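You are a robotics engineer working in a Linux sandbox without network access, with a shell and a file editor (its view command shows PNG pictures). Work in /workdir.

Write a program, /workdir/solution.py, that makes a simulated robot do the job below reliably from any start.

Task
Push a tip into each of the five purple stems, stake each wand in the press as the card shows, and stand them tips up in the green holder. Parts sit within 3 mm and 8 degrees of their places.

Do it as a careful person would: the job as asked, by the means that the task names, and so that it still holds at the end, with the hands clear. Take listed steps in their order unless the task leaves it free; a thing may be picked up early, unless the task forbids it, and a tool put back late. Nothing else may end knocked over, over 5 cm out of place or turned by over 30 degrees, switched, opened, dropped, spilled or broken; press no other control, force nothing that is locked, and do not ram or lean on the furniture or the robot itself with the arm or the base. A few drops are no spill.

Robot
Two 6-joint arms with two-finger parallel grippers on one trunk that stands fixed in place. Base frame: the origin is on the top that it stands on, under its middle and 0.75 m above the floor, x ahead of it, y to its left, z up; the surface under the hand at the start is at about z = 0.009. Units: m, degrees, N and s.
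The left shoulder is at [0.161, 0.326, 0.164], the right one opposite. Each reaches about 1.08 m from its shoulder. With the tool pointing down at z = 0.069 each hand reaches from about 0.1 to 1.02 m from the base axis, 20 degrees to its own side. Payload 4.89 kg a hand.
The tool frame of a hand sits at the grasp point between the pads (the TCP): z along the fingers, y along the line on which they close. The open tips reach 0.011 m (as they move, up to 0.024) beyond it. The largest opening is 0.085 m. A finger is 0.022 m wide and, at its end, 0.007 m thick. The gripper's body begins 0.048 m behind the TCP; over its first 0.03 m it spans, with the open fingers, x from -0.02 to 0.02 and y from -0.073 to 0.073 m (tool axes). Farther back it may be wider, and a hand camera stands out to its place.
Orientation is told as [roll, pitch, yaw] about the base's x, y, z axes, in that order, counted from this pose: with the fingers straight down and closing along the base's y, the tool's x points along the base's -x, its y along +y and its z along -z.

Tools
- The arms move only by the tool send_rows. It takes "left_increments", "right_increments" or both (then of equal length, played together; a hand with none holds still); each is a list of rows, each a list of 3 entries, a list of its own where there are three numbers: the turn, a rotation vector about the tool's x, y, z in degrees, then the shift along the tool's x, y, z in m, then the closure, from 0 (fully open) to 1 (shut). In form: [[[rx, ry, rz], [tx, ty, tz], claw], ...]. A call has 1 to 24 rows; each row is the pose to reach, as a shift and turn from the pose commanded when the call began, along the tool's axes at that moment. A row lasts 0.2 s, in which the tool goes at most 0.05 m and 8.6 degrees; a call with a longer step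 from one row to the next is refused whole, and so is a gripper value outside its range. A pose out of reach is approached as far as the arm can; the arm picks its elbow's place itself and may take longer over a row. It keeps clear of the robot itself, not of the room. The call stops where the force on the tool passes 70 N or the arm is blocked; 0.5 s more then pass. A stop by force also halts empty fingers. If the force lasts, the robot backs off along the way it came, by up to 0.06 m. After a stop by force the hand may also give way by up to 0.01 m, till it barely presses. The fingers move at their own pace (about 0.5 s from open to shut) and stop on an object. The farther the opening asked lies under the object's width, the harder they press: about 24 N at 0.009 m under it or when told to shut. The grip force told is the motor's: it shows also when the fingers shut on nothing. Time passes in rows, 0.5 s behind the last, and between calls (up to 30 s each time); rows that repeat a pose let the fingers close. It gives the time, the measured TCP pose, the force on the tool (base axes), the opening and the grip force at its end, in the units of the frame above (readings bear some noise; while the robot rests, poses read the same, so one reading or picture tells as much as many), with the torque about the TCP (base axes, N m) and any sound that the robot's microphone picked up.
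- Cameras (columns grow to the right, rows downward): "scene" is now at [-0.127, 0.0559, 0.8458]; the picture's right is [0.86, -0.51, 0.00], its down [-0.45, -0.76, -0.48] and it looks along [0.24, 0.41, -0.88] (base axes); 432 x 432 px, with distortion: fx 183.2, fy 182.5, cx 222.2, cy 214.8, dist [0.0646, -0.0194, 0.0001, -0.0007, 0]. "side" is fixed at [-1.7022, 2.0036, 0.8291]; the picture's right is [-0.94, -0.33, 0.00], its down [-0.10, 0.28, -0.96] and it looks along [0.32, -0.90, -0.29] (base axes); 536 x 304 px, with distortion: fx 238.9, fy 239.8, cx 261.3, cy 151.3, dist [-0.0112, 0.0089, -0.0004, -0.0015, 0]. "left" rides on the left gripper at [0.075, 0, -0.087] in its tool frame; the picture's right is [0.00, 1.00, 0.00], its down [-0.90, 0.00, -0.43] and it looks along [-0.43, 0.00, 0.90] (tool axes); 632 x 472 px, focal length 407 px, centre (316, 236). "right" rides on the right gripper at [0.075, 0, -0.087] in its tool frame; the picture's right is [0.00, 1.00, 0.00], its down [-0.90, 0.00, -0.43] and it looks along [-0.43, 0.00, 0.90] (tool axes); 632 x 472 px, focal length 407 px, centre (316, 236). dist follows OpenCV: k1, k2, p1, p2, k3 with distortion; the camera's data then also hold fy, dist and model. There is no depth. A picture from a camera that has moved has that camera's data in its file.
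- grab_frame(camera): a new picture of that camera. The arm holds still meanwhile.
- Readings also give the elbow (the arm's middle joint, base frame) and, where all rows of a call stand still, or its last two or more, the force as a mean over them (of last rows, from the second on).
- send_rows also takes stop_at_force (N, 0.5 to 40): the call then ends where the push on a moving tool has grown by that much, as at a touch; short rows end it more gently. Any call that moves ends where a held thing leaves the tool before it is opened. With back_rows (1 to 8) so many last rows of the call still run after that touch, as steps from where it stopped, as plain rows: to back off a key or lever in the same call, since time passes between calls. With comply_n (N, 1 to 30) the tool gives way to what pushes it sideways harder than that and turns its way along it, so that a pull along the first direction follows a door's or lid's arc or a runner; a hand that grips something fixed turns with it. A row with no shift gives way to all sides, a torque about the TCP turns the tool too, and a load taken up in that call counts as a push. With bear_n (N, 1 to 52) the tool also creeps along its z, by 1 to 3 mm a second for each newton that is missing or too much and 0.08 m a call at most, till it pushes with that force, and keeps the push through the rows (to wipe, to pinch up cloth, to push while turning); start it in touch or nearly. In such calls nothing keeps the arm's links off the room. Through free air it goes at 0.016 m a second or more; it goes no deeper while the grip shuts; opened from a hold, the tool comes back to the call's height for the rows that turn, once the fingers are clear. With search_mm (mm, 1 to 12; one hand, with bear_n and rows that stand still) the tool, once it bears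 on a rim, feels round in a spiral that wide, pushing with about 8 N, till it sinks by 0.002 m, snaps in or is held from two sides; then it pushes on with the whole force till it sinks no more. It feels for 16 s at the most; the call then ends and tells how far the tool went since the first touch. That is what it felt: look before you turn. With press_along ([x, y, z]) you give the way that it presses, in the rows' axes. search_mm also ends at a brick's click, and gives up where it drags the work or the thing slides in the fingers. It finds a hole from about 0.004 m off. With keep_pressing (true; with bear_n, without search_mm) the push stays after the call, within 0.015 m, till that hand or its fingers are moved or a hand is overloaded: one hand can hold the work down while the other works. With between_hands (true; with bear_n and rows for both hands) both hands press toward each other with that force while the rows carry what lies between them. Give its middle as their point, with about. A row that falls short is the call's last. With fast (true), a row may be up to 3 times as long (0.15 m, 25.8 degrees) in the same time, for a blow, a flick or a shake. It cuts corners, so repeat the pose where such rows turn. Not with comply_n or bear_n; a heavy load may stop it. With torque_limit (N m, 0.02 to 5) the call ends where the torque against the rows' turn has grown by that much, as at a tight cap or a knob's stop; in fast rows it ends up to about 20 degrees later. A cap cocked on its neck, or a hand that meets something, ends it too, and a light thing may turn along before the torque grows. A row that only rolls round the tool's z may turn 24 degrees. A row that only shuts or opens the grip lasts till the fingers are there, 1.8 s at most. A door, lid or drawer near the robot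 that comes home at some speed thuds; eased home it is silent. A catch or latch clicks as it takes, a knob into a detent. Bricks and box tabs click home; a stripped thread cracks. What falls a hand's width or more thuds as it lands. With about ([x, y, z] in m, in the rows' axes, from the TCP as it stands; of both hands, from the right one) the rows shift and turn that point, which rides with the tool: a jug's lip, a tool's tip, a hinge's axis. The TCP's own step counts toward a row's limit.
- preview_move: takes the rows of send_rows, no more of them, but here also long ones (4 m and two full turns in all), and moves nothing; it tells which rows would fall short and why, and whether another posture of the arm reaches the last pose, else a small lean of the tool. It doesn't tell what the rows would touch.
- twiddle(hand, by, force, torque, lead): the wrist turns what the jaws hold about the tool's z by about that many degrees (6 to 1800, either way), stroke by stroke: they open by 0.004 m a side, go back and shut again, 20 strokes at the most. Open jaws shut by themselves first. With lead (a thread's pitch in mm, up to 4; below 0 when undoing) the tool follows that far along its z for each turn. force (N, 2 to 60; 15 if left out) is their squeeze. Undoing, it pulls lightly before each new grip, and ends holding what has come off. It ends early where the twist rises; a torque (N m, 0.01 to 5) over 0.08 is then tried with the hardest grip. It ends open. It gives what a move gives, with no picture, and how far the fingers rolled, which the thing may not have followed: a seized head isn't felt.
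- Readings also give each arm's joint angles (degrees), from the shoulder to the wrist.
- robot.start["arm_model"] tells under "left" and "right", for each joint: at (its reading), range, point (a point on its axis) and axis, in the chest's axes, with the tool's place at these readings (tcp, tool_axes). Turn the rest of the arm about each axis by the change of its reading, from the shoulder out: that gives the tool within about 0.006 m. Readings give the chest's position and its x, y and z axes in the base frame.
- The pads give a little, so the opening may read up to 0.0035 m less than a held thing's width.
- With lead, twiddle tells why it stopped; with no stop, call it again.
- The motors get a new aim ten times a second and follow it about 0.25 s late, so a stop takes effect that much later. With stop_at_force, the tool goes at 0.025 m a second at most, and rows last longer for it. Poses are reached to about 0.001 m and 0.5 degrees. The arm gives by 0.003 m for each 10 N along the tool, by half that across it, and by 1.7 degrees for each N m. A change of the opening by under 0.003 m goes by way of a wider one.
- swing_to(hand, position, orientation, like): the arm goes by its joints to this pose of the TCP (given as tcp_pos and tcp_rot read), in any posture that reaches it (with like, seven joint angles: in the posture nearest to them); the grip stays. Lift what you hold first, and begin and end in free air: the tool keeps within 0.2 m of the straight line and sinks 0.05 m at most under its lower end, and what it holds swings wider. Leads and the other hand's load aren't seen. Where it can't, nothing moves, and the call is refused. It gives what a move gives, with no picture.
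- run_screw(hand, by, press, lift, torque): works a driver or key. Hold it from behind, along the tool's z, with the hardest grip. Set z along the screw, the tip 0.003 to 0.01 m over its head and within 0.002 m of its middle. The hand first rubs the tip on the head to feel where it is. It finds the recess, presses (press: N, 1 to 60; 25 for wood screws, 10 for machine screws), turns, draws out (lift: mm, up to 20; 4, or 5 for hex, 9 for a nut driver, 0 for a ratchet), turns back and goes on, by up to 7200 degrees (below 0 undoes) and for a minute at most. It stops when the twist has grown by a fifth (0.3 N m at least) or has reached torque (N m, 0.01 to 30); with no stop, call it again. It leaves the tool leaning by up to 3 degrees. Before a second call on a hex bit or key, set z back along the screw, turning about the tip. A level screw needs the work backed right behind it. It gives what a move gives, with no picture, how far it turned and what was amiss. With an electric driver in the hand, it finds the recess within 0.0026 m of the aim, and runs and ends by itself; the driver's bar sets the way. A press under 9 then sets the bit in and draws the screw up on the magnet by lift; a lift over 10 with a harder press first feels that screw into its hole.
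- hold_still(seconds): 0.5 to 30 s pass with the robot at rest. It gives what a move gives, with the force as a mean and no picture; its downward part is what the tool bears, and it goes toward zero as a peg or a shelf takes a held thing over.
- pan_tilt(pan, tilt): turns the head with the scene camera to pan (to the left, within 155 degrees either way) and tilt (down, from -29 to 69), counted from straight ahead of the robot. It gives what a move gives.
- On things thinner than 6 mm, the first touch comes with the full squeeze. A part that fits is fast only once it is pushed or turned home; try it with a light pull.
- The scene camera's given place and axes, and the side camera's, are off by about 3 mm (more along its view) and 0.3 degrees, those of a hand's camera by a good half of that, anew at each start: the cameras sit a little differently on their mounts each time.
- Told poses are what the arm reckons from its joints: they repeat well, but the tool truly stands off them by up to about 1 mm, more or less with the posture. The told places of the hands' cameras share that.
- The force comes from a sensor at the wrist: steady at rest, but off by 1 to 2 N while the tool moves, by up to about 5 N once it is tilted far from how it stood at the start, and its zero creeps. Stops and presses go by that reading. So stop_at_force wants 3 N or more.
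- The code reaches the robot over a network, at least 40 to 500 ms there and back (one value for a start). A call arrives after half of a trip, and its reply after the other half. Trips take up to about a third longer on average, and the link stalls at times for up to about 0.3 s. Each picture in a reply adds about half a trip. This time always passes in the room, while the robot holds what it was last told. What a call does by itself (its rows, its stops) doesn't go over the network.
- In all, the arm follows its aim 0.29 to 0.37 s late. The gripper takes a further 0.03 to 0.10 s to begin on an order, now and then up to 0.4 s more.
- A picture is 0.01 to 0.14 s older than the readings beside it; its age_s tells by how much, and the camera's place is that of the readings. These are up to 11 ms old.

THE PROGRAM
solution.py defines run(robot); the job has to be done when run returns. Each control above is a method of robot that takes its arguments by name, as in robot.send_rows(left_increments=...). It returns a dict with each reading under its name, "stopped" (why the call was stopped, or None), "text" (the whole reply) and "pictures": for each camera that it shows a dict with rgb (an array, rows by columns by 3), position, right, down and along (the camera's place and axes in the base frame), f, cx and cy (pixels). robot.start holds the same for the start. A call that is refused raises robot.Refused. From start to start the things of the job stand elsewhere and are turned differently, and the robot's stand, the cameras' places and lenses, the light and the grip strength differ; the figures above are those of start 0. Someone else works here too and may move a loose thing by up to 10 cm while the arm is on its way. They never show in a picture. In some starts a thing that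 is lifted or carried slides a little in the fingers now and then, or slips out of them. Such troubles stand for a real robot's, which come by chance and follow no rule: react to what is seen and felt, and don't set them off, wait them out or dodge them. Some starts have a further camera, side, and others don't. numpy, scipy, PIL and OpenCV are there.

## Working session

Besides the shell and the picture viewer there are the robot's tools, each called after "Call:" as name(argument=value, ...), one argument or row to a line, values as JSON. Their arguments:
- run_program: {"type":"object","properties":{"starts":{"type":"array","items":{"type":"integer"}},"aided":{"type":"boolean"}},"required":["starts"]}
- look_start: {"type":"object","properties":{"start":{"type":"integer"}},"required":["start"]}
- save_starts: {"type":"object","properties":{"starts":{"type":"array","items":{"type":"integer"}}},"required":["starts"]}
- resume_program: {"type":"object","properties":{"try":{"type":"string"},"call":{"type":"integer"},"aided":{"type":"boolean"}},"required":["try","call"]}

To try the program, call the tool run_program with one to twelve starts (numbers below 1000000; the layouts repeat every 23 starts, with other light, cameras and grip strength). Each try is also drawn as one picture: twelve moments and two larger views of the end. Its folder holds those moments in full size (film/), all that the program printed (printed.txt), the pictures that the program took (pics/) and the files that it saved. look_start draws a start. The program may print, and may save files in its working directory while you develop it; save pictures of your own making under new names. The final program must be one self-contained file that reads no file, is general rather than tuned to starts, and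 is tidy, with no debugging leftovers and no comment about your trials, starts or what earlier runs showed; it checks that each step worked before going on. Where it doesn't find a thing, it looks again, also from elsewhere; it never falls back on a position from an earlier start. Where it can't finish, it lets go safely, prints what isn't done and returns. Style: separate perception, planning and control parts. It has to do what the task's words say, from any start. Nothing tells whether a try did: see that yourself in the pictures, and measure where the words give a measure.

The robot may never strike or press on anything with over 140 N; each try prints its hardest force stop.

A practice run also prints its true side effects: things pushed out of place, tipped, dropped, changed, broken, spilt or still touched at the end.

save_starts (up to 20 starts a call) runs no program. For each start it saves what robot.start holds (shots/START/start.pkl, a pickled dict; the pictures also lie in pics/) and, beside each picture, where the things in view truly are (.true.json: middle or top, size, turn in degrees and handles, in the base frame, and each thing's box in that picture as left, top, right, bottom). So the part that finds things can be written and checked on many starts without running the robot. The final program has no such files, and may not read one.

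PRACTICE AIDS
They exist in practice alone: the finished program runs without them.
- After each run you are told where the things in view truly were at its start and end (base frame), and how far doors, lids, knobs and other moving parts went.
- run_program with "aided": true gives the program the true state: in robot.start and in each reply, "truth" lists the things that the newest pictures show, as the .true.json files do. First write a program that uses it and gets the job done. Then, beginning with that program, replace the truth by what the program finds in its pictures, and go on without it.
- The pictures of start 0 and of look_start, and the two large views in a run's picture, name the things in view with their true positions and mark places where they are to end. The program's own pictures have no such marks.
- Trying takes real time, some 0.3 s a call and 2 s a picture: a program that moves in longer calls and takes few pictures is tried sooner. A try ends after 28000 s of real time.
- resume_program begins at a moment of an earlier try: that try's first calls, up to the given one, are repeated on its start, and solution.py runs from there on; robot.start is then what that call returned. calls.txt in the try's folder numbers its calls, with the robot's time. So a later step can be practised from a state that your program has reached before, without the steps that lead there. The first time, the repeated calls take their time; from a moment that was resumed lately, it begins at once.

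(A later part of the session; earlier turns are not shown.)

View /workdir/v/a.png

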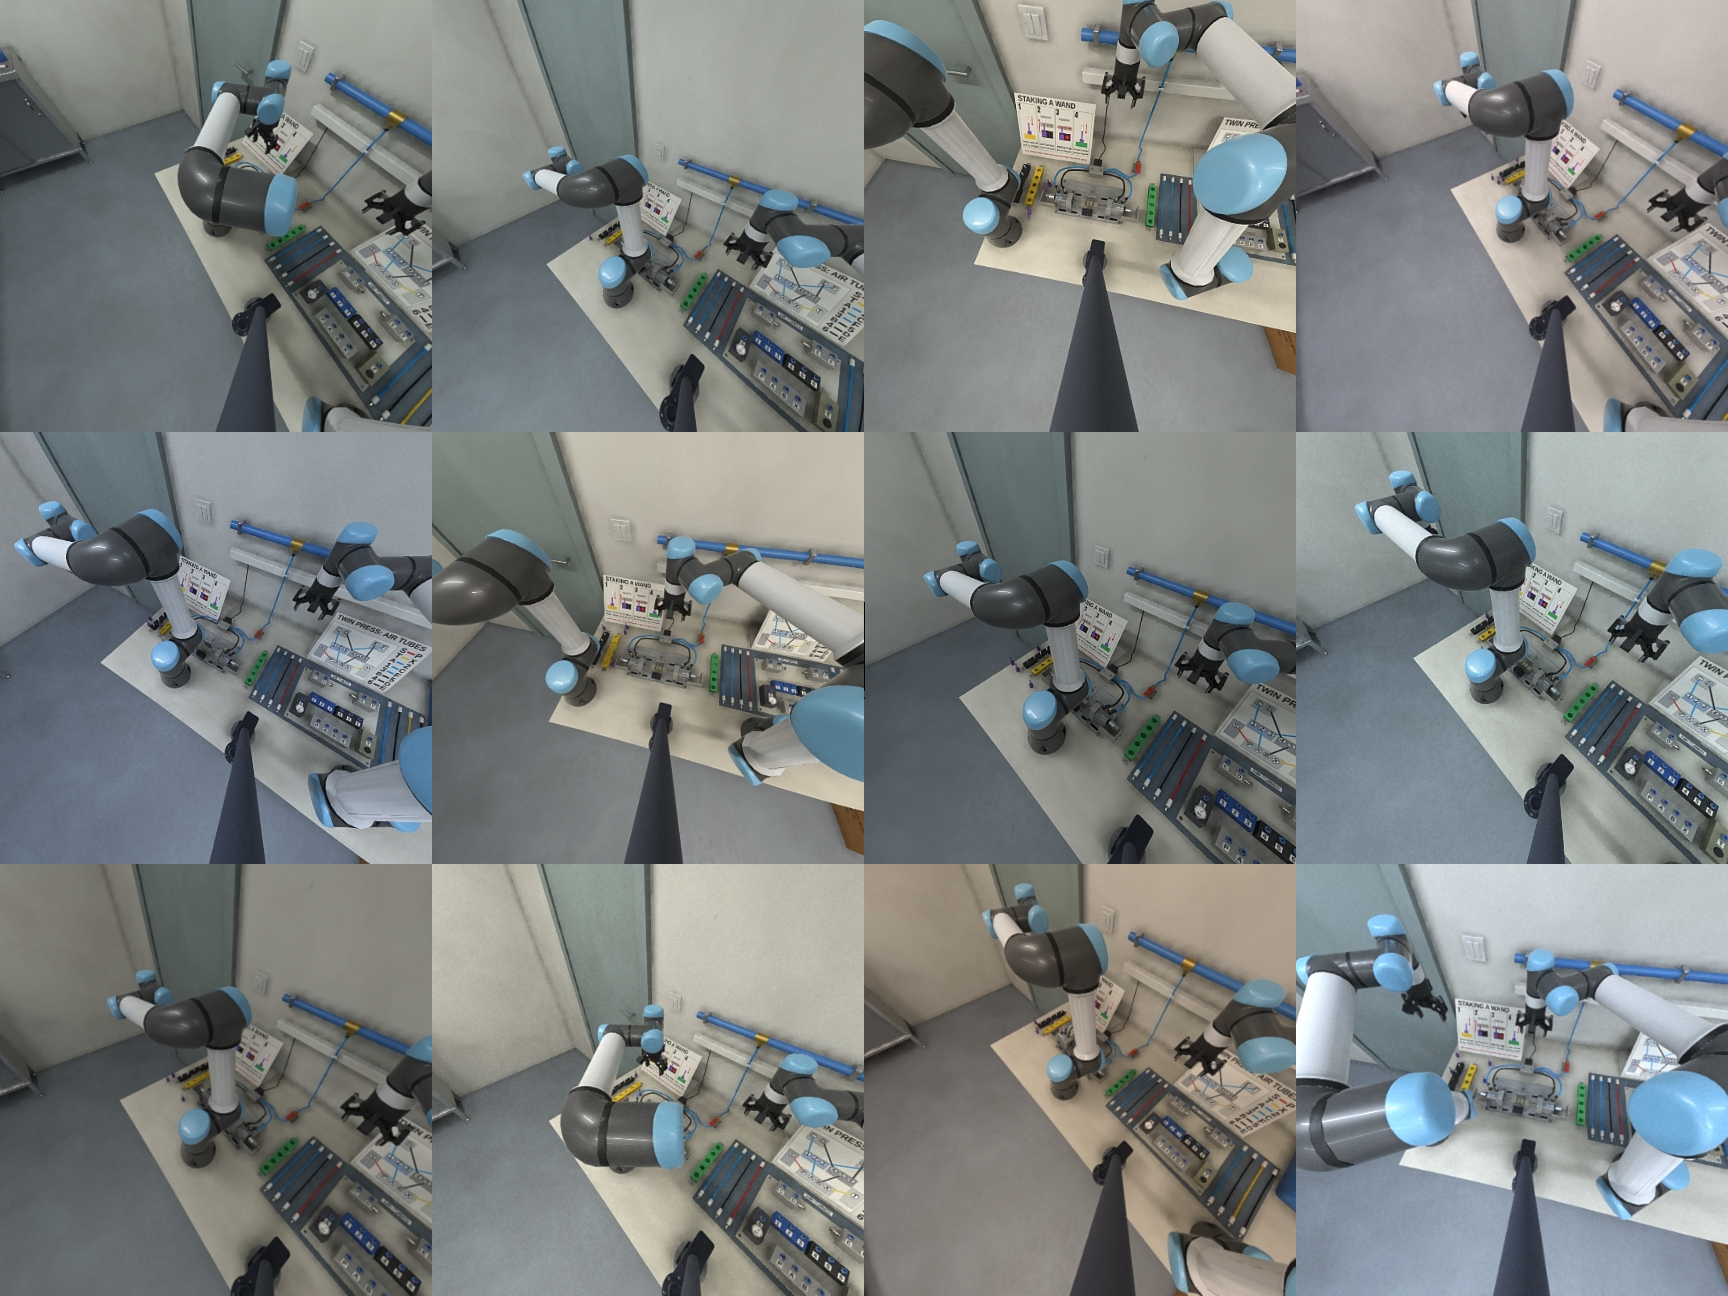

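```bash
cd /workdir; python -c "
import pickle,numpy as np,cv2
ims=[];
for s in range(12):
    d=pickle.load(open(f'shots/{s}/start.pkl','rb'))
    ims.append(d['pictures']['left']['rgb'][:,:,::-1])
cv2.imwrite('v/a.png',np.vstack([np.hstack(ims[i*3:i*3+3]) for i in range(4)]))
import json
for s in range(12):
    t=json.load(open(f'shots/{s}/pics/000_left.true.json'))
    print(s)
    for th in t['things']:
        if 'switch' in th['name']: continue
        th.pop('box',None); print('   ',th)
"
```

```text
0
    {'name': 'purple stem', 'centre': [0.343, 0.783, 0.027], 'size': [0.018, 0.018, 0.054], 'yaw': -85.0, 'tilt': 0, 'foot_top_z': [0.0, 0.054]}
    {'name': 'staking card', 'centre': [0.591, 0.681, 0.12], 'size': [0.36, 0.178, 0.239], 'yaw': -86.0, 'tilt': 0, 'foot_top_z': [0.0, 0.239]}
    {'name': 'batch press air lever', 'centre': [0.486, 0.27, 0.044], 'handles': [[0.47, 0.27, 0.044]], 'moves': 'turns', 'axis': [0.0, 0.0, 1.0], 'pivot': [0.51, 0.27, 0.0], 'now': 0.0, 'shut_open': [90.0, 0.0]}
1
    {'name': 'purple stem', 'centre': [0.162, 0.813, 0.027], 'size': [0.018, 0.018, 0.054], 'yaw': 62.0, 'tilt': 0, 'foot_top_z': [0.0, 0.054]}
    {'name': 'purple stem', 'centre': [0.263, 0.745, 0.027], 'size': [0.018, 0.018, 0.054], 'yaw': 106.0, 'tilt': 0, 'foot_top_z': [0.0, 0.054]}
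    {'name': 'purple stem', 'centre': [0.416, 0.625, 0.027], 'size': [0.018, 0.018, 0.054], 'yaw': 45.0, 'tilt': 0, 'foot_top_z': [0.0, 0.054]}
    {'name': 'doe foot tip', 'centre': [0.226, 0.775, 0.028], 'size': [0.006, 0.005, 0.028], 'yaw': 90.0, 'tilt': 0, 'foot_top_z': [0.014, 0.042]}
    {'name': 'doe foot tip', 'centre': [0.268, 0.775, 0.028], 'size': [0.006, 0.005, 0.028], 'yaw': 90.0, 'tilt': 0, 'foot_top_z': [0.014, 0.042]}
    {'name': 'doe foot tip', 'centre': [0.31, 0.775, 0.028], 'size': [0.006, 0.005, 0.028], 'yaw': 90.0, 'tilt': 0, 'foot_top_z': [0.014, 0.042]}
    {'name': 'batch press air lever', 'centre': [0.486, 0.22, 0.044], 'handles': [[0.47, 0.22, 0.044]], 'moves': 'turns', 'axis': [0.0, 0.0, 1.0], 'pivot': [0.51, 0.22, 0.0], 'now': 0.0, 'shut_open': [90.0, 0.0]}
2
    {'name': 'purple stem', 'centre': [0.33, 0.285, 0.027], 'size': [0.018, 0.018, 0.054], 'yaw': -170.0, 'tilt': 0, 'foot_top_z': [0.0, 0.054]}
    {'name': 'purple stem', 'centre': [0.314, 0.306, 0.009], 'size': [0.018, 0.018, 0.054], 'yaw': -72.0, 'tilt': 90, 'foot_top_z': [-0.003, 0.02]}
    {'name': 'purple stem', 'centre': [0.267, 0.454, 0.027], 'size': [0.018, 0.018, 0.054], 'yaw': 0.0, 'tilt': 0, 'foot_top_z': [0.0, 0.054]}
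    {'name': 'purple stem', 'centre': [0.154, 0.337, 0.009], 'size': [0.018, 0.018, 0.054], 'yaw': 107.0, 'tilt': 90, 'foot_top_z': [0.0, 0.018]}
    {'name': 'purple stem', 'centre': [0.36, 0.492, 0.009], 'size': [0.018, 0.018, 0.054], 'yaw': 178.0, 'tilt': 90, 'foot_top_z': [0.0, 0.018]}
    {'name': 'batch press air lever', 'centre': [0.486, -0.13, 0.044], 'handles': [[0.47, -0.13, 0.044]], 'moves': 'turns', 'axis': [0.0, 0.0, 1.0], 'pivot': [0.51, -0.13, 0.0], 'now': 0.0, 'shut_open': [90.0, 0.0]}
    {'name': 'staking card', 'centre': [0.575, 0.294, 0.12], 'size': [0.36, 0.178, 0.239], 'yaw': -90.0, 'tilt': 0, 'foot_top_z': [0.0, 0.239]}
    {'name': 'batch press trigger', 'centre': [0.213, 0.073, 0.035], 'moves': 'slides', 'axis': [0.0, 0.0, -1.0], 'now': -0.0, 'shut_open': [0.0, 0.003]}
3
    {'name': 'purple stem', 'centre': [0.167, 0.729, 0.027], 'size': [0.018, 0.018, 0.054], 'yaw': 151.0, 'tilt': 0, 'foot_top_z': [0.0, 0.054]}
    {'name': 'purple stem', 'centre': [0.152, 0.78, 0.027], 'size': [0.018, 0.018, 0.054], 'yaw': -61.0, 'tilt': 0, 'foot_top_z': [0.0, 0.054]}
    {'name': 'purple stem', 'centre': [0.369, 0.833, 0.027], 'size': [0.018, 0.018, 0.054], 'yaw': -158.0, 'tilt': 0, 'foot_top_z': [0.0, 0.054]}
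    {'name': 'purple stem', 'centre': [0.202, 0.738, 0.027], 'size': [0.018, 0.018, 0.054], 'yaw': -96.0, 'tilt': 0, 'foot_top_z': [0.0, 0.054]}
    {'name': 'doe foot tip', 'centre': [0.226, 0.775, 0.028], 'size': [0.006, 0.005, 0.028], 'yaw': 90.0, 'tilt': 0, 'foot_top_z': [0.014, 0.042]}
    {'name': 'doe foot tip', 'centre': [0.268, 0.775, 0.028], 'size': [0.006, 0.005, 0.028], 'yaw': 90.0, 'tilt': 0, 'foot_top_z': [0.014, 0.042]}
    {'name': 'doe foot tip', 'centre': [0.31, 0.775, 0.028], 'size': [0.006, 0.005, 0.028], 'yaw': 90.0, 'tilt': 0, 'foot_top_z': [0.014, 0.042]}
    {'name': 'batch press air lever', 'centre': [0.486, 0.22, 0.044], 'handles': [[0.47, 0.22, 0.044]], 'moves': 'turns', 'axis': [0.0, 0.0, 1.0], 'pivot': [0.51, 0.22, 0.0], 'now': 0.0, 'shut_open': [90.0, 0.0]}
4
    {'name': 'purple stem', 'centre': [0.215, 0.757, 0.027], 'size': [0.018, 0.018, 0.054], 'yaw': -95.0, 'tilt': 0, 'foot_top_z': [0.0, 0.054]}
    {'name': 'purple stem', 'centre': [0.249, 0.696, 0.027], 'size': [0.018, 0.018, 0.054], 'yaw': 39.0, 'tilt': 0, 'foot_top_z': [0.0, 0.054]}
    {'name': 'purple stem', 'centre': [0.252, 0.784, 0.027], 'size': [0.018, 0.018, 0.054], 'yaw': -128.0, 'tilt': 0, 'foot_top_z': [0.0, 0.054]}
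    {'name': 'doe foot tip', 'centre': [0.226, 0.725, 0.028], 'size': [0.006, 0.005, 0.028], 'yaw': 90.0, 'tilt': 0, 'foot_top_z': [0.014, 0.042]}
    {'name': 'doe foot tip', 'centre': [0.268, 0.725, 0.028], 'size': [0.006, 0.005, 0.028], 'yaw': 90.0, 'tilt': 0, 'foot_top_z': [0.014, 0.042]}
    {'name': 'doe foot tip', 'centre': [0.31, 0.725, 0.028], 'size': [0.006, 0.005, 0.028], 'yaw': 90.0, 'tilt': 0, 'foot_top_z': [0.014, 0.042]}
    {'name': 'doe foot tip', 'centre': [0.352, 0.725, 0.028], 'size': [0.006, 0.005, 0.028], 'yaw': 90.0, 'tilt': 0, 'foot_top_z': [0.014, 0.042]}
    {'name': 'batch press air lever', 'centre': [0.486, 0.17, 0.044], 'handles': [[0.47, 0.17, 0.044]], 'moves': 'turns', 'axis': [0.0, 0.0, 1.0], 'pivot': [0.51, 0.17, 0.0], 'now': 0.0, 'shut_open': [90.0, 0.0]}
5
    {'name': 'purple stem', 'centre': [0.443, 0.454, 0.027], 'size': [0.018, 0.018, 0.054], 'yaw': 11.0, 'tilt': 0, 'foot_top_z': [0.0, 0.054]}
    {'name': 'purple stem', 'centre': [0.225, 0.316, 0.027], 'size': [0.018, 0.018, 0.054], 'yaw': 94.0, 'tilt': 0, 'foot_top_z': [0.0, 0.054]}
    {'name': 'purple stem', 'centre': [0.484, 0.321, 0.027], 'size': [0.018, 0.018, 0.054], 'yaw': -90.0, 'tilt': 0, 'foot_top_z': [0.0, 0.054]}
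    {'name': 'purple stem', 'centre': [0.331, 0.258, 0.027], 'size': [0.018, 0.018, 0.054], 'yaw': -59.0, 'tilt': 0, 'foot_top_z': [0.0, 0.054]}
    {'name': 'purple stem', 'centre': [0.444, 0.32, 0.027], 'size': [0.018, 0.018, 0.054], 'yaw': 72.0, 'tilt': 0, 'foot_top_z': [0.0, 0.054]}
    {'name': 'batch press trigger', 'centre': [0.213, 0.073, 0.035], 'moves': 'slides', 'axis': [0.0, 0.0, -1.0], 'now': -0.0, 'shut_open': [0.0, 0.003]}
    {'name': 'batch press air lever', 'centre': [0.486, -0.13, 0.044], 'handles': [[0.47, -0.13, 0.044]], 'moves': 'turns', 'axis': [0.0, 0.0, 1.0], 'pivot': [0.51, -0.13, 0.0], 'now': 0.0, 'shut_open': [90.0, 0.0]}
    {'name': 'staking card', 'centre': [0.594, 0.295, 0.12], 'size': [0.36, 0.178, 0.239], 'yaw': -90.0, 'tilt': 0, 'foot_top_z': [0.0, 0.239]}
6
    {'name': 'purple stem', 'centre': [0.332, 0.825, 0.027], 'size': [0.018, 0.018, 0.054], 'yaw': 152.0, 'tilt': 0, 'foot_top_z': [0.0, 0.054]}
    {'name': 'purple stem', 'centre': [0.175, 0.84, 0.027], 'size': [0.018, 0.018, 0.054], 'yaw': -14.0, 'tilt': 0, 'foot_top_z': [0.0, 0.054]}
    {'name': 'purple stem', 'centre': [0.459, 0.738, 0.009], 'size': [0.018, 0.018, 0.054], 'yaw': -44.0, 'tilt': 90, 'foot_top_z': [-0.004, 0.021]}
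    {'name': 'purple stem', 'centre': [0.155, 0.653, 0.027], 'size': [0.018, 0.018, 0.054], 'yaw': -10.0, 'tilt': 0, 'foot_top_z': [0.0, 0.054]}
    {'name': 'purple stem', 'centre': [0.167, 0.781, 0.027], 'size': [0.018, 0.018, 0.054], 'yaw': 172.0, 'tilt': 0, 'foot_top_z': [0.0, 0.054]}
    {'name': 'doe foot tip', 'centre': [0.226, 0.775, 0.028], 'size': [0.006, 0.005, 0.028], 'yaw': 90.0, 'tilt': 0, 'foot_top_z': [0.014, 0.042]}
    {'name': 'doe foot tip', 'centre': [0.268, 0.775, 0.028], 'size': [0.006, 0.005, 0.028], 'yaw': 90.0, 'tilt': 0, 'foot_top_z': [0.014, 0.042]}
    {'name': 'doe foot tip', 'centre': [0.31, 0.775, 0.028], 'size': [0.006, 0.005, 0.028], 'yaw': 90.0, 'tilt': 0, 'foot_top_z': [0.014, 0.042]}
    {'name': 'doe foot tip', 'centre': [0.352, 0.775, 0.028], 'size': [0.006, 0.005, 0.028], 'yaw': 90.0, 'tilt': 0, 'foot_top_z': [0.014, 0.042]}
    {'name': 'batch press air lever', 'centre': [0.486, 0.22, 0.044], 'handles': [[0.47, 0.22, 0.044]], 'moves': 'turns', 'axis': [0.0, 0.0, 1.0], 'pivot': [0.51, 0.22, 0.0], 'now': 0.0, 'shut_open': [90.0, 0.0]}
7
    {'name': 'purple stem', 'centre': [0.341, 0.767, 0.027], 'size': [0.018, 0.018, 0.054], 'yaw': 75.0, 'tilt': 0, 'foot_top_z': [0.0, 0.054]}
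    {'name': 'purple stem', 'centre': [0.167, 0.585, 0.027], 'size': [0.018, 0.018, 0.054], 'yaw': -52.0, 'tilt': 0, 'foot_top_z': [0.0, 0.054]}
    {'name': 'purple stem', 'centre': [0.369, 0.625, 0.027], 'size': [0.018, 0.018, 0.054], 'yaw': 92.0, 'tilt': 0, 'foot_top_z': [0.0, 0.054]}
    {'name': 'purple stem', 'centre': [0.447, 0.626, 0.027], 'size': [0.018, 0.018, 0.054], 'yaw': 137.0, 'tilt': 0, 'foot_top_z': [0.0, 0.054]}
    {'name': 'purple stem', 'centre': [0.387, 0.582, 0.027], 'size': [0.018, 0.018, 0.054], 'yaw': 159.0, 'tilt': 0, 'foot_top_z': [0.0, 0.054]}
    {'name': 'doe foot tip', 'centre': [0.226, 0.725, 0.028], 'size': [0.006, 0.005, 0.028], 'yaw': 90.0, 'tilt': 0, 'foot_top_z': [0.014, 0.042]}
    {'name': 'doe foot tip', 'centre': [0.268, 0.725, 0.028], 'size': [0.006, 0.005, 0.028], 'yaw': 90.0, 'tilt': 0, 'foot_top_z': [0.014, 0.042]}
    {'name': 'doe foot tip', 'centre': [0.31, 0.725, 0.028], 'size': [0.006, 0.005, 0.028], 'yaw': 90.0, 'tilt': 0, 'foot_top_z': [0.014, 0.042]}
    {'name': 'doe foot tip', 'centre': [0.352, 0.725, 0.028], 'size': [0.006, 0.005, 0.028], 'yaw': 90.0, 'tilt': 0, 'foot_top_z': [0.014, 0.042]}
    {'name': 'doe foot tip', 'centre': [0.394, 0.725, 0.028], 'size': [0.006, 0.005, 0.028], 'yaw': 90.0, 'tilt': 0, 'foot_top_z': [0.014, 0.042]}
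    {'name': 'batch press air lever', 'centre': [0.486, 0.17, 0.044], 'handles': [[0.47, 0.17, 0.044]], 'moves': 'turns', 'axis': [0.0, 0.0, 1.0], 'pivot': [0.51, 0.17, 0.0], 'now': 0.0, 'shut_open': [90.0, 0.0]}
8
    {'name': 'purple stem', 'centre': [0.198, 0.873, 0.027], 'size': [0.018, 0.018, 0.054], 'yaw': 96.0, 'tilt': 0, 'foot_top_z': [0.0, 0.054]}
    {'name': 'purple stem', 'centre': [0.151, 0.692, 0.027], 'size': [0.018, 0.018, 0.054], 'yaw': -111.0, 'tilt': 0, 'foot_top_z': [0.0, 0.054]}
    {'name': 'purple stem', 'centre': [0.157, 0.863, 0.027], 'size': [0.018, 0.018, 0.054], 'yaw': 15.0, 'tilt': 0, 'foot_top_z': [0.0, 0.054]}
    {'name': 'doe foot tip', 'centre': [0.226, 0.825, 0.028], 'size': [0.006, 0.005, 0.028], 'yaw': 90.0, 'tilt': 0, 'foot_top_z': [0.014, 0.042]}
    {'name': 'doe foot tip', 'centre': [0.268, 0.825, 0.028], 'size': [0.006, 0.005, 0.028], 'yaw': 90.0, 'tilt': 0, 'foot_top_z': [0.014, 0.042]}
    {'name': 'doe foot tip', 'centre': [0.31, 0.825, 0.028], 'size': [0.006, 0.005, 0.028], 'yaw': 90.0, 'tilt': 0, 'foot_top_z': [0.014, 0.042]}
    {'name': 'doe foot tip', 'centre': [0.352, 0.825, 0.028], 'size': [0.006, 0.005, 0.028], 'yaw': 90.0, 'tilt': 0, 'foot_top_z': [0.014, 0.042]}
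    {'name': 'doe foot tip', 'centre': [0.394, 0.825, 0.028], 'size': [0.006, 0.005, 0.028], 'yaw': 90.0, 'tilt': 0, 'foot_top_z': [0.014, 0.042]}
    {'name': 'batch press air lever', 'centre': [0.486, 0.27, 0.044], 'handles': [[0.47, 0.27, 0.044]], 'moves': 'turns', 'axis': [0.0, 0.0, 1.0], 'pivot': [0.51, 0.27, 0.0], 'now': 0.0, 'shut_open': [90.0, 0.0]}
9
    {'name': 'purple stem', 'centre': [0.358, 0.639, 0.027], 'size': [0.018, 0.018, 0.054], 'yaw': -144.0, 'tilt': 0, 'foot_top_z': [0.0, 0.054]}
    {'name': 'purple stem', 'centre': [0.448, 0.78, 0.027], 'size': [0.018, 0.018, 0.054], 'yaw': -158.0, 'tilt': 0, 'foot_top_z': [0.0, 0.054]}
    {'name': 'doe foot tip', 'centre': [0.352, 0.775, 0.028], 'size': [0.006, 0.005, 0.028], 'yaw': 90.0, 'tilt': 0, 'foot_top_z': [0.014, 0.042]}
    {'name': 'doe foot tip', 'centre': [0.394, 0.775, 0.028], 'size': [0.006, 0.005, 0.028], 'yaw': 90.0, 'tilt': 0, 'foot_top_z': [0.014, 0.042]}
    {'name': 'batch press air lever', 'centre': [0.486, 0.22, 0.044], 'handles': [[0.47, 0.22, 0.044]], 'moves': 'turns', 'axis': [0.0, 0.0, 1.0], 'pivot': [0.51, 0.22, 0.0], 'now': 0.0, 'shut_open': [90.0, 0.0]}
    {'name': 'staking card', 'centre': [0.606, 0.628, 0.12], 'size': [0.36, 0.178, 0.239], 'yaw': -91.0, 'tilt': 0, 'foot_top_z': [0.0, 0.239]}
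10
    {'name': 'purple stem', 'centre': [0.433, 0.762, 0.009], 'size': [0.018, 0.018, 0.054], 'yaw': 2.0, 'tilt': 90, 'foot_top_z': [-0.004, 0.021]}
    {'name': 'purple stem', 'centre': [0.291, 0.834, 0.027], 'size': [0.018, 0.018, 0.054], 'yaw': 124.0, 'tilt': 0, 'foot_top_z': [0.0, 0.054]}
    {'name': 'purple stem', 'centre': [0.212, 0.918, 0.027], 'size': [0.018, 0.018, 0.054], 'yaw': 142.0, 'tilt': 0, 'foot_top_z': [0.0, 0.054]}
    {'name': 'purple stem', 'centre': [0.286, 0.729, 0.027], 'size': [0.018, 0.018, 0.054], 'yaw': -132.0, 'tilt': 0, 'foot_top_z': [0.0, 0.054]}
    {'name': 'doe foot tip', 'centre': [0.268, 0.875, 0.028], 'size': [0.006, 0.005, 0.028], 'yaw': 90.0, 'tilt': 0, 'foot_top_z': [0.014, 0.042]}
    {'name': 'doe foot tip', 'centre': [0.31, 0.875, 0.028], 'size': [0.006, 0.005, 0.028], 'yaw': 90.0, 'tilt': 0, 'foot_top_z': [0.014, 0.042]}
    {'name': 'doe foot tip', 'centre': [0.352, 0.875, 0.028], 'size': [0.006, 0.005, 0.028], 'yaw': 90.0, 'tilt': 0, 'foot_top_z': [0.014, 0.042]}
    {'name': 'doe foot tip', 'centre': [0.394, 0.875, 0.028], 'size': [0.006, 0.005, 0.028], 'yaw': 90.0, 'tilt': 0, 'foot_top_z': [0.014, 0.042]}
    {'name': 'staking card', 'centre': [0.578, 0.734, 0.12], 'size': [0.36, 0.178, 0.239], 'yaw': -92.0, 'tilt': 0, 'foot_top_z': [0.0, 0.239]}
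    {'name': 'batch press air lever', 'centre': [0.486, 0.32, 0.044], 'handles': [[0.47, 0.32, 0.044]], 'moves': 'turns', 'axis': [0.0, 0.0, 1.0], 'pivot': [0.51, 0.32, 0.0], 'now': 0.0, 'shut_open': [90.0, 0.0]}
11
    {'name': 'purple stem', 'centre': [0.445, 0.275, 0.027], 'size': [0.018, 0.018, 0.054], 'yaw': -45.0, 'tilt': 0, 'foot_top_z': [0.0, 0.054]}
    {'name': 'purple stem', 'centre': [0.355, 0.453, 0.027], 'size': [0.018, 0.018, 0.054], 'yaw': 1.0, 'tilt': 0, 'foot_top_z': [0.0, 0.054]}
    {'name': 'purple stem', 'centre': [0.337, 0.272, 0.027], 'size': [0.018, 0.018, 0.054], 'yaw': -115.0, 'tilt': 0, 'foot_top_z': [0.0, 0.054]}
    {'name': 'purple stem', 'centre': [0.464, 0.465, 0.027], 'size': [0.018, 0.018, 0.054], 'yaw': 68.0, 'tilt': 0, 'foot_top_z': [0.0, 0.054]}
    {'name': 'doe foot tip', 'centre': [0.31, 0.425, 0.028], 'size': [0.006, 0.005, 0.028], 'yaw': 90.0, 'tilt': 0, 'foot_top_z': [0.014, 0.042]}
    {'name': 'doe foot tip', 'centre': [0.352, 0.425, 0.028], 'size': [0.006, 0.005, 0.028], 'yaw': 90.0, 'tilt': 0, 'foot_top_z': [0.014, 0.042]}
    {'name': 'doe foot tip', 'centre': [0.394, 0.425, 0.028], 'size': [0.006, 0.005, 0.028], 'yaw': 90.0, 'tilt': 0, 'foot_top_z': [0.014, 0.042]}
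    {'name': 'batch press air lever', 'centre': [0.486, -0.13, 0.044], 'handles': [[0.47, -0.13, 0.044]], 'moves': 'turns', 'axis': [0.0, 0.0, 1.0], 'pivot': [0.51, -0.13, 0.0], 'now': 0.0, 'shut_open': [90.0, 0.0]}
    {'name': 'staking card', 'centre': [0.594, 0.295, 0.12], 'size': [0.36, 0.178, 0.239], 'yaw': -90.0, 'tilt': 0, 'foot_top_z': [0.0, 0.239]}
    {'name': 'batch press trigger', 'centre': [0.213, 0.073, 0.035], 'moves': 'slides', 'axis': [0.0, 0.0, -1.0], 'now': -0.0, 'shut_open': [0.0, 0.003]}
```

View /workdir/v/a.png

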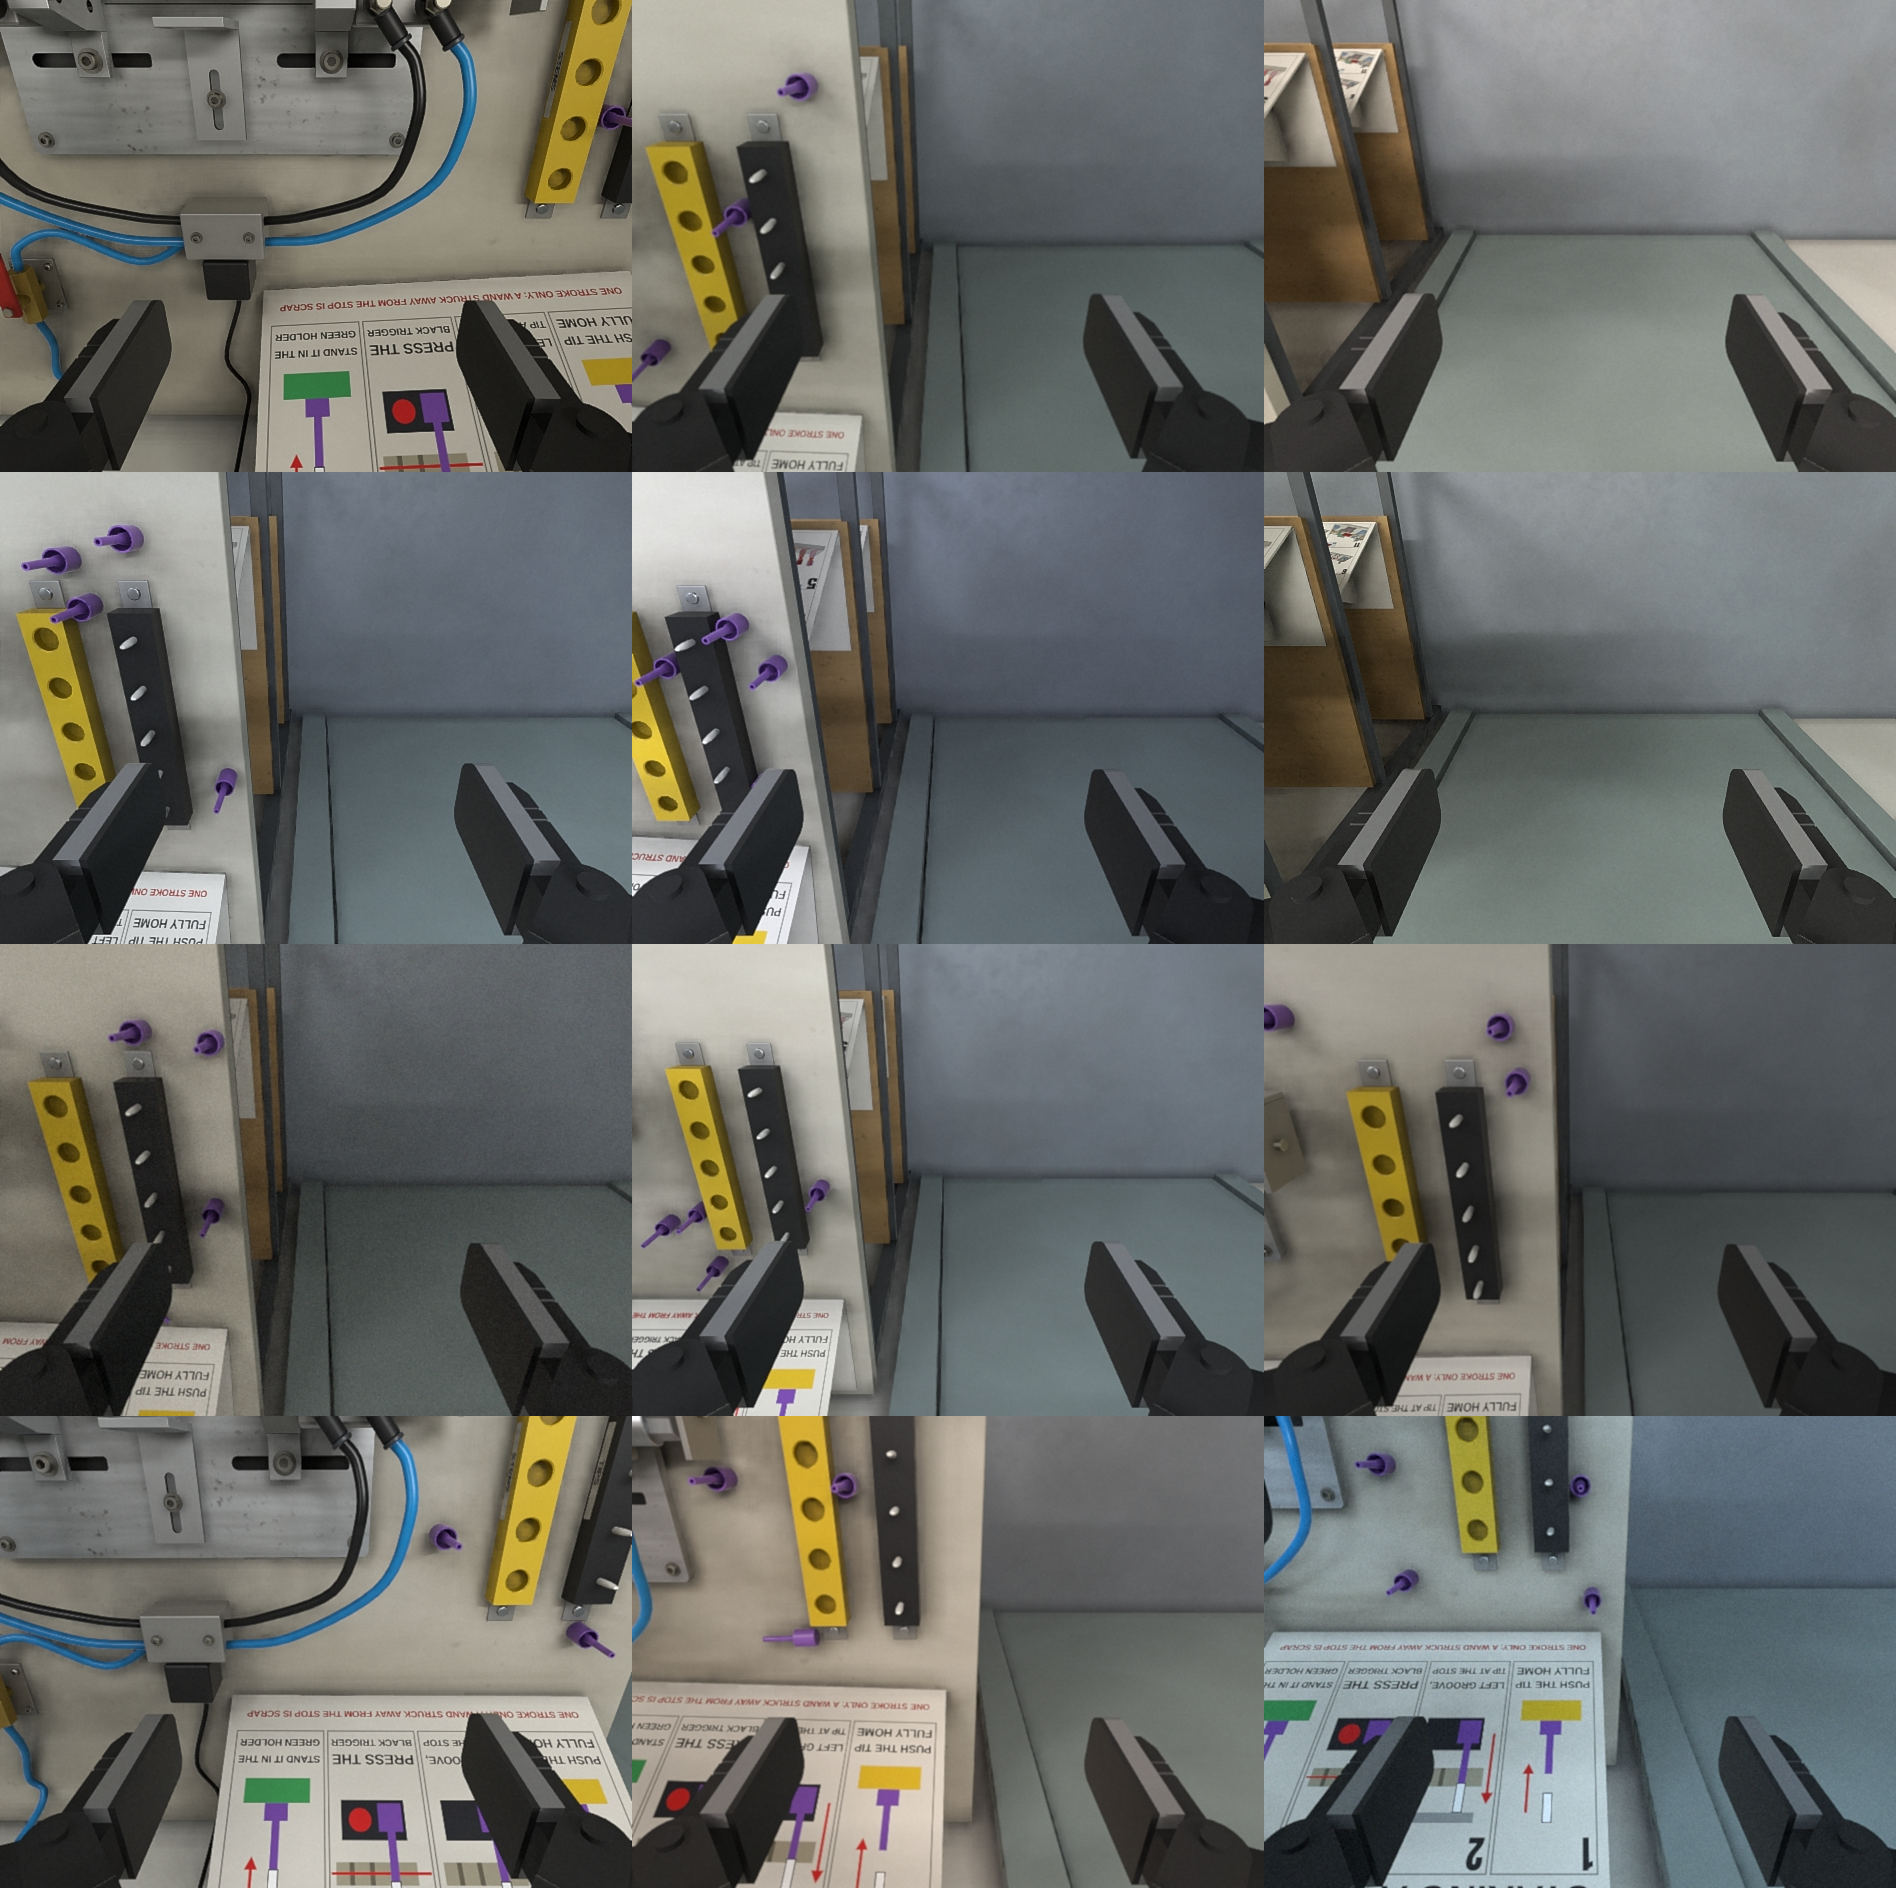

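Call:
save_starts(
  starts=[12,13,14,15,16,17,18,19,20,21,22],
)

```text
shots/12: start.pkl, pics/000_scene.true.json, pics/000_right.true.json, pics/000_left.true.json, pics/000_side.true.json
shots/13: start.pkl, pics/000_scene.true.json, pics/000_right.true.json, pics/000_left.true.json, pics/000_side.true.json
shots/14: start.pkl, pics/000_scene.true.json, pics/000_right.true.json, pics/000_left.true.json, pics/000_side.true.json
shots/15: start.pkl, pics/000_scene.true.json, pics/000_right.true.json, pics/000_left.true.json, pics/000_side.true.json
shots/16: start.pkl, pics/000_scene.true.json, pics/000_right.true.json, pics/000_left.true.json, pics/000_side.true.json
shots/17: start.pkl, pics/000_scene.true.json, pics/000_right.true.json, pics/000_left.true.json, pics/000_side.true.json
shots/18: start.pkl, pics/000_scene.true.json, pics/000_right.true.json, pics/000_left.true.json, pics/000_side.true.json
shots/19: start.pkl, pics/000_scene.true.json, pics/000_right.true.json, pics/000_left.true.json, pics/000_side.true.json
shots/20: start.pkl, pics/000_scene.true.json, pics/000_right.true.json, pics/000_left.true.json, pics/000_side.true.json
shots/21: start.pkl, pics/000_scene.true.json, pics/000_right.true.json, pics/000_left.true.json, pics/000_side.true.json
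shots/22: start.pkl, pics/000_scene.true.json, pics/000_right.true.json, pics/000_left.true.json, pics/000_side.true.json
```

```bash
cd /workdir; python -c "
import pickle,numpy as np,cv2
ims=[];
for s in range(12,23):
    d=pickle.load(open(f'shots/{s}/start.pkl','rb'))
    ims.append(cv2.resize(d['pictures']['scene']['rgb'],(432,432))[:,:,::-1])
ims.append(ims[0]*0)
cv2.imwrite('v/a.png',np.vstack([np.hstack(ims[i*4:i*4+4]) for i in range(3)]))
import json
for s in range(23):
    t=json.load(open(f'shots/{s}/pics/000_left.true.json'))
    d=pickle.load(open(f'shots/{s}/start.pkl','rb'))
    print(s,d['left_tcp_pos'],d['right_tcp_pos'],d['head pan, tilt'],d['arm_model']['left']['point'][0],d['pictures']['scene']['position'])
    if s<12: continue
    for th in t['things']:
        if 'switch' in th['name']: continue
        print('   ',th['name'],th['centre'],th.get('yaw'),th.get('tilt'))
"
```

```text
0 [0.364, 0.5479, 0.2659] [0.473, 0.0382, 0.2759] [59.5, 61.5] [0.06, 0.42, 0.0] [-0.127   0.0559  0.8458]
1 [0.2075, 0.9197, 0.2462] [0.3867, 0.037, 0.3064] [40.9, 43.1] [0.06, 0.42, 0.0] [-0.0974  0.0542  0.8697]
2 [0.2068, 0.9228, 0.3144] [0.5611, 0.0137, 0.3095] [11.2, 68.8] [0.06, 0.42, 0.0] [-0.1052  0.0108  0.8382]
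3 [0.2072, 0.9178, 0.2497] [0.4727, 0.0416, 0.2797] [56.7, 59.4] [0.06, 0.42, 0.0] [-0.123   0.0562  0.8483]
4 [0.2046, 0.9358, 0.2621] [0.4747, 0.0056, 0.3249] [32.4, 59.0] [0.06, 0.42, 0.0] [-0.1027  0.0363  0.8488]
5 [0.2076, 0.916, 0.2686] [0.3852, 0.0516, 0.3004] [13.8, 59.1] [0.06, 0.42, 0.0] [-0.0944  0.0161  0.8486]
6 [0.2067, 0.925, 0.2721] [0.4664, 0.0896, 0.2603] [43.0, 45.1] [0.06, 0.42, 0.0] [-0.1006  0.0554  0.8669]
7 [0.208, 0.9101, 0.3339] [0.3808, 0.0758, 0.3428] [45.8, 54.1] [0.06, 0.42, 0.0] [-0.1091  0.0523  0.8547]
8 [0.2072, 0.9227, 0.2511] [0.3858, 0.0433, 0.3384] [50.8, 46.8] [0.06, 0.42, 0.0] [-0.1095  0.0619  0.8646]
9 [0.373, 0.5349, 0.2705] [0.4709, 0.0641, 0.24] [45.2, 44.7] [0.06, 0.42, 0.0] [-0.1026  0.0578  0.8674]
10 [0.3462, 0.9178, 0.2936] [0.3849, 0.0523, 0.3115] [48.4, 61.9] [0.06, 0.42, 0.0] [-0.1172  0.0482  0.8454]
11 [0.4068, 0.4511, 0.3331] [0.4706, 0.0614, 0.2677] [11.3, 59.7] [0.06, 0.42, 0.0] [-0.0943  0.0131  0.8479]
12 [0.2069, 0.9244, 0.2663] [0.4721, 0.0486, 0.2909] [50.8, 42.6] [0.06, 0.42, 0.0] [-0.1074  0.0644  0.8705]
    purple stem [0.41, 0.863, 0.027] 94.0 0
    purple stem [0.466, 0.855, 0.009] 127.0 90
    purple stem [0.406, 0.682, 0.027] -141.0 0
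    purple stem [0.139, 0.793, 0.027] -15.0 0
    doe foot tip [0.226, 0.825, 0.028] 90.0 0
    doe foot tip [0.268, 0.825, 0.028] 90.0 0
    doe foot tip [0.31, 0.825, 0.028] 90.0 0
    doe foot tip [0.352, 0.825, 0.028] 90.0 0
    doe foot tip [0.394, 0.825, 0.028] 90.0 0
    batch press air lever [0.486, 0.27, 0.044] None None
13 [0.2074, 0.9141, 0.3306] [0.383, 0.0624, 0.2938] [41.2, 49.7] [0.06, 0.42, 0.0] [-0.1019  0.051   0.8605]
    purple stem [0.473, 0.745, 0.027] 176.0 0
    purple stem [0.385, 0.723, 0.027] 105.0 0
    purple stem [0.399, 0.662, 0.027] -157.0 0
    purple stem [0.163, 0.725, 0.027] -177.0 0
    purple stem [0.128, 0.774, 0.027] 151.0 0
    doe foot tip [0.226, 0.825, 0.028] 90.0 0
    doe foot tip [0.268, 0.825, 0.028] 90.0 0
    doe foot tip [0.31, 0.825, 0.028] 90.0 0
    doe foot tip [0.352, 0.825, 0.028] 90.0 0
    doe foot tip [0.394, 0.825, 0.028] 90.0 0
    batch press air lever [0.486, 0.27, 0.044] None None
14 [0.2076, 0.9163, 0.3168] [0.4731, 0.0393, 0.2868] [43.2, 44.1] [0.06, 0.42, 0.0] [-0.1003  0.0563  0.8684]
    purple stem [0.273, 0.859, 0.027] -163.0 0
    purple stem [0.468, 0.864, 0.027] -140.0 0
    purple stem [0.43, 0.85, 0.027] 38.0 0
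    purple stem [0.367, 0.716, 0.027] -15.0 0
    purple stem [0.288, 0.704, 0.027] -35.0 0
    doe foot tip [0.226, 0.825, 0.028] 90.0 0
    doe foot tip [0.268, 0.825, 0.028] 90.0 0
    doe foot tip [0.31, 0.825, 0.028] 90.0 0
    doe foot tip [0.352, 0.825, 0.028] 90.0 0
    doe foot tip [0.394, 0.825, 0.028] 90.0 0
    batch press air lever [0.486, 0.27, 0.044] None None
15 [0.208, 0.9124, 0.3358] [0.3829, 0.0664, 0.2998] [15.3, 63.3] [0.06, 0.42, 0.0] [-0.0994  0.0166  0.8439]
    purple stem [0.178, 0.303, 0.027] 62.0 0
    purple stem [0.474, 0.345, 0.009] -65.0 90
    purple stem [0.309, 0.281, 0.027] 3.0 0
    purple stem [0.446, 0.308, 0.027] -77.0 0
    batch press trigger [0.213, 0.073, 0.035] None None
    batch press air lever [0.486, -0.13, 0.044] None None
    staking card [0.589, 0.301, 0.12] -88.0 0
16 [0.2073, 0.9191, 0.2753] [0.4651, 0.0923, 0.2461] [49.3, 57.4] [0.06, 0.42, 0.0] [-0.1147  0.0527  0.8506]
    purple stem [0.477, 0.767, 0.009] 91.0 90
    purple stem [0.29, 0.668, 0.027] 117.0 0
    purple stem [0.358, 0.68, 0.027] -166.0 0
    purple stem [0.182, 0.798, 0.009] -166.0 90
    purple stem [0.468, 0.847, 0.027] 30.0 0
    doe foot tip [0.226, 0.825, 0.028] 90.0 0
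    doe foot tip [0.268, 0.825, 0.028] 90.0 0
    doe foot tip [0.31, 0.825, 0.028] 90.0 0
    doe foot tip [0.352, 0.825, 0.028] 90.0 0
    doe foot tip [0.394, 0.825, 0.028] 90.0 0
    batch press air lever [0.486, 0.27, 0.044] None None
17 [0.3621, 0.4939, 0.2643] [0.474, 0.0254, 0.306] [40.4, 48.7] [0.06, 0.42, 0.0] [-0.0996  0.0515  0.8605]
    purple stem [0.461, 0.613, 0.027] -146.0 0
    purple stem [0.451, 0.784, 0.027] -153.0 0
    purple stem [0.152, 0.652, 0.009] 88.0 90
    purple stem [0.289, 0.566, 0.027] -168.0 0
    doe foot tip [0.31, 0.725, 0.028] 90.0 0
    doe foot tip [0.352, 0.725, 0.028] 90.0 0
    doe foot tip [0.394, 0.725, 0.028] 90.0 0
    batch press air lever [0.486, 0.17, 0.044] None None
    staking card [0.602, 0.59, 0.12] -90.0 0
18 [0.3505, 0.8941, 0.3168] [0.3879, 0.0203, 0.3478] [51.0, 48.2] [0.06, 0.42, 0.0] [-0.1105  0.0611  0.8627]
    purple stem [0.47, 0.663, 0.027] -73.0 0
    doe foot tip [0.268, 0.775, 0.028] 90.0 0
    doe foot tip [0.31, 0.775, 0.028] 90.0 0
    doe foot tip [0.352, 0.775, 0.028] 90.0 0
    doe foot tip [0.394, 0.775, 0.028] 90.0 0
    batch press air lever [0.486, 0.22, 0.044] None None
    staking card [0.594, 0.645, 0.12] -90.0 0
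19 [0.3656, 0.5577, 0.2757] [0.4743, 0.007, 0.2664] [58.2, 51.0] [0.06, 0.42, 0.0] [-0.1199  0.0647  0.8588]
    purple stem [0.437, 0.777, 0.027] -58.0 0
    purple stem [0.461, 0.866, 0.027] 161.0 0
    purple stem [0.29, 0.696, 0.027] 46.0 0
    purple stem [0.317, 0.861, 0.027] -152.0 0
    doe foot tip [0.394, 0.825, 0.028] 90.0 0
    staking card [0.599, 0.684, 0.12] -91.0 0
    batch press air lever [0.486, 0.27, 0.044] None None
20 [0.2062, 0.9283, 0.2494] [0.4743, 0.0143, 0.2815] [50.5, 59.2] [0.06, 0.42, 0.0] [-0.117   0.0521  0.8486]
    purple stem [0.46, 0.784, 0.009] 13.0 90
    purple stem [0.364, 0.7, 0.027] 118.0 0
    purple stem [0.481, 0.831, 0.027] -73.0 0
    purple stem [0.226, 0.875, 0.027] -171.0 0
    purple stem [0.177, 0.878, 0.009] -163.0 90
    doe foot tip [0.226, 0.825, 0.028] 90.0 0
    doe foot tip [0.268, 0.825, 0.028] 90.0 0
    doe foot tip [0.31, 0.825, 0.028] 90.0 0
    doe foot tip [0.352, 0.825, 0.028] 90.0 0
    doe foot tip [0.394, 0.825, 0.028] 90.0 0
    batch press air lever [0.486, 0.27, 0.044] None None
21 [0.2076, 0.913, 0.2544] [0.3832, 0.0641, 0.3209] [53.8, 55.6] [0.06, 0.42, 0.0] [-0.1177  0.0577  0.8529]
    purple stem [0.271, 0.658, 0.027] -32.0 0
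    purple stem [0.269, 0.827, 0.027] -2.0 0
    purple stem [0.448, 0.803, 0.027] -83.0 0
    purple stem [0.191, 0.732, 0.027] -20.0 0
    doe foot tip [0.226, 0.775, 0.028] 90.0 0
    doe foot tip [0.268, 0.775, 0.028] 90.0 0
    doe foot tip [0.31, 0.775, 0.028] 90.0 0
    batch press air lever [0.486, 0.22, 0.044] None None
22 [0.4136, 0.4386, 0.331] [0.3874, 0.023, 0.3457] [41.1, 46.7] [0.06, 0.42, 0.0] [-0.0998  0.0524  0.8647]
    purple stem [0.466, 0.762, 0.027] -21.0 0
    purple stem [0.468, 0.696, 0.027] -148.0 0
    batch press air lever [0.486, 0.27, 0.044] None None
    staking card [0.601, 0.687, 0.12] -91.0 0
```

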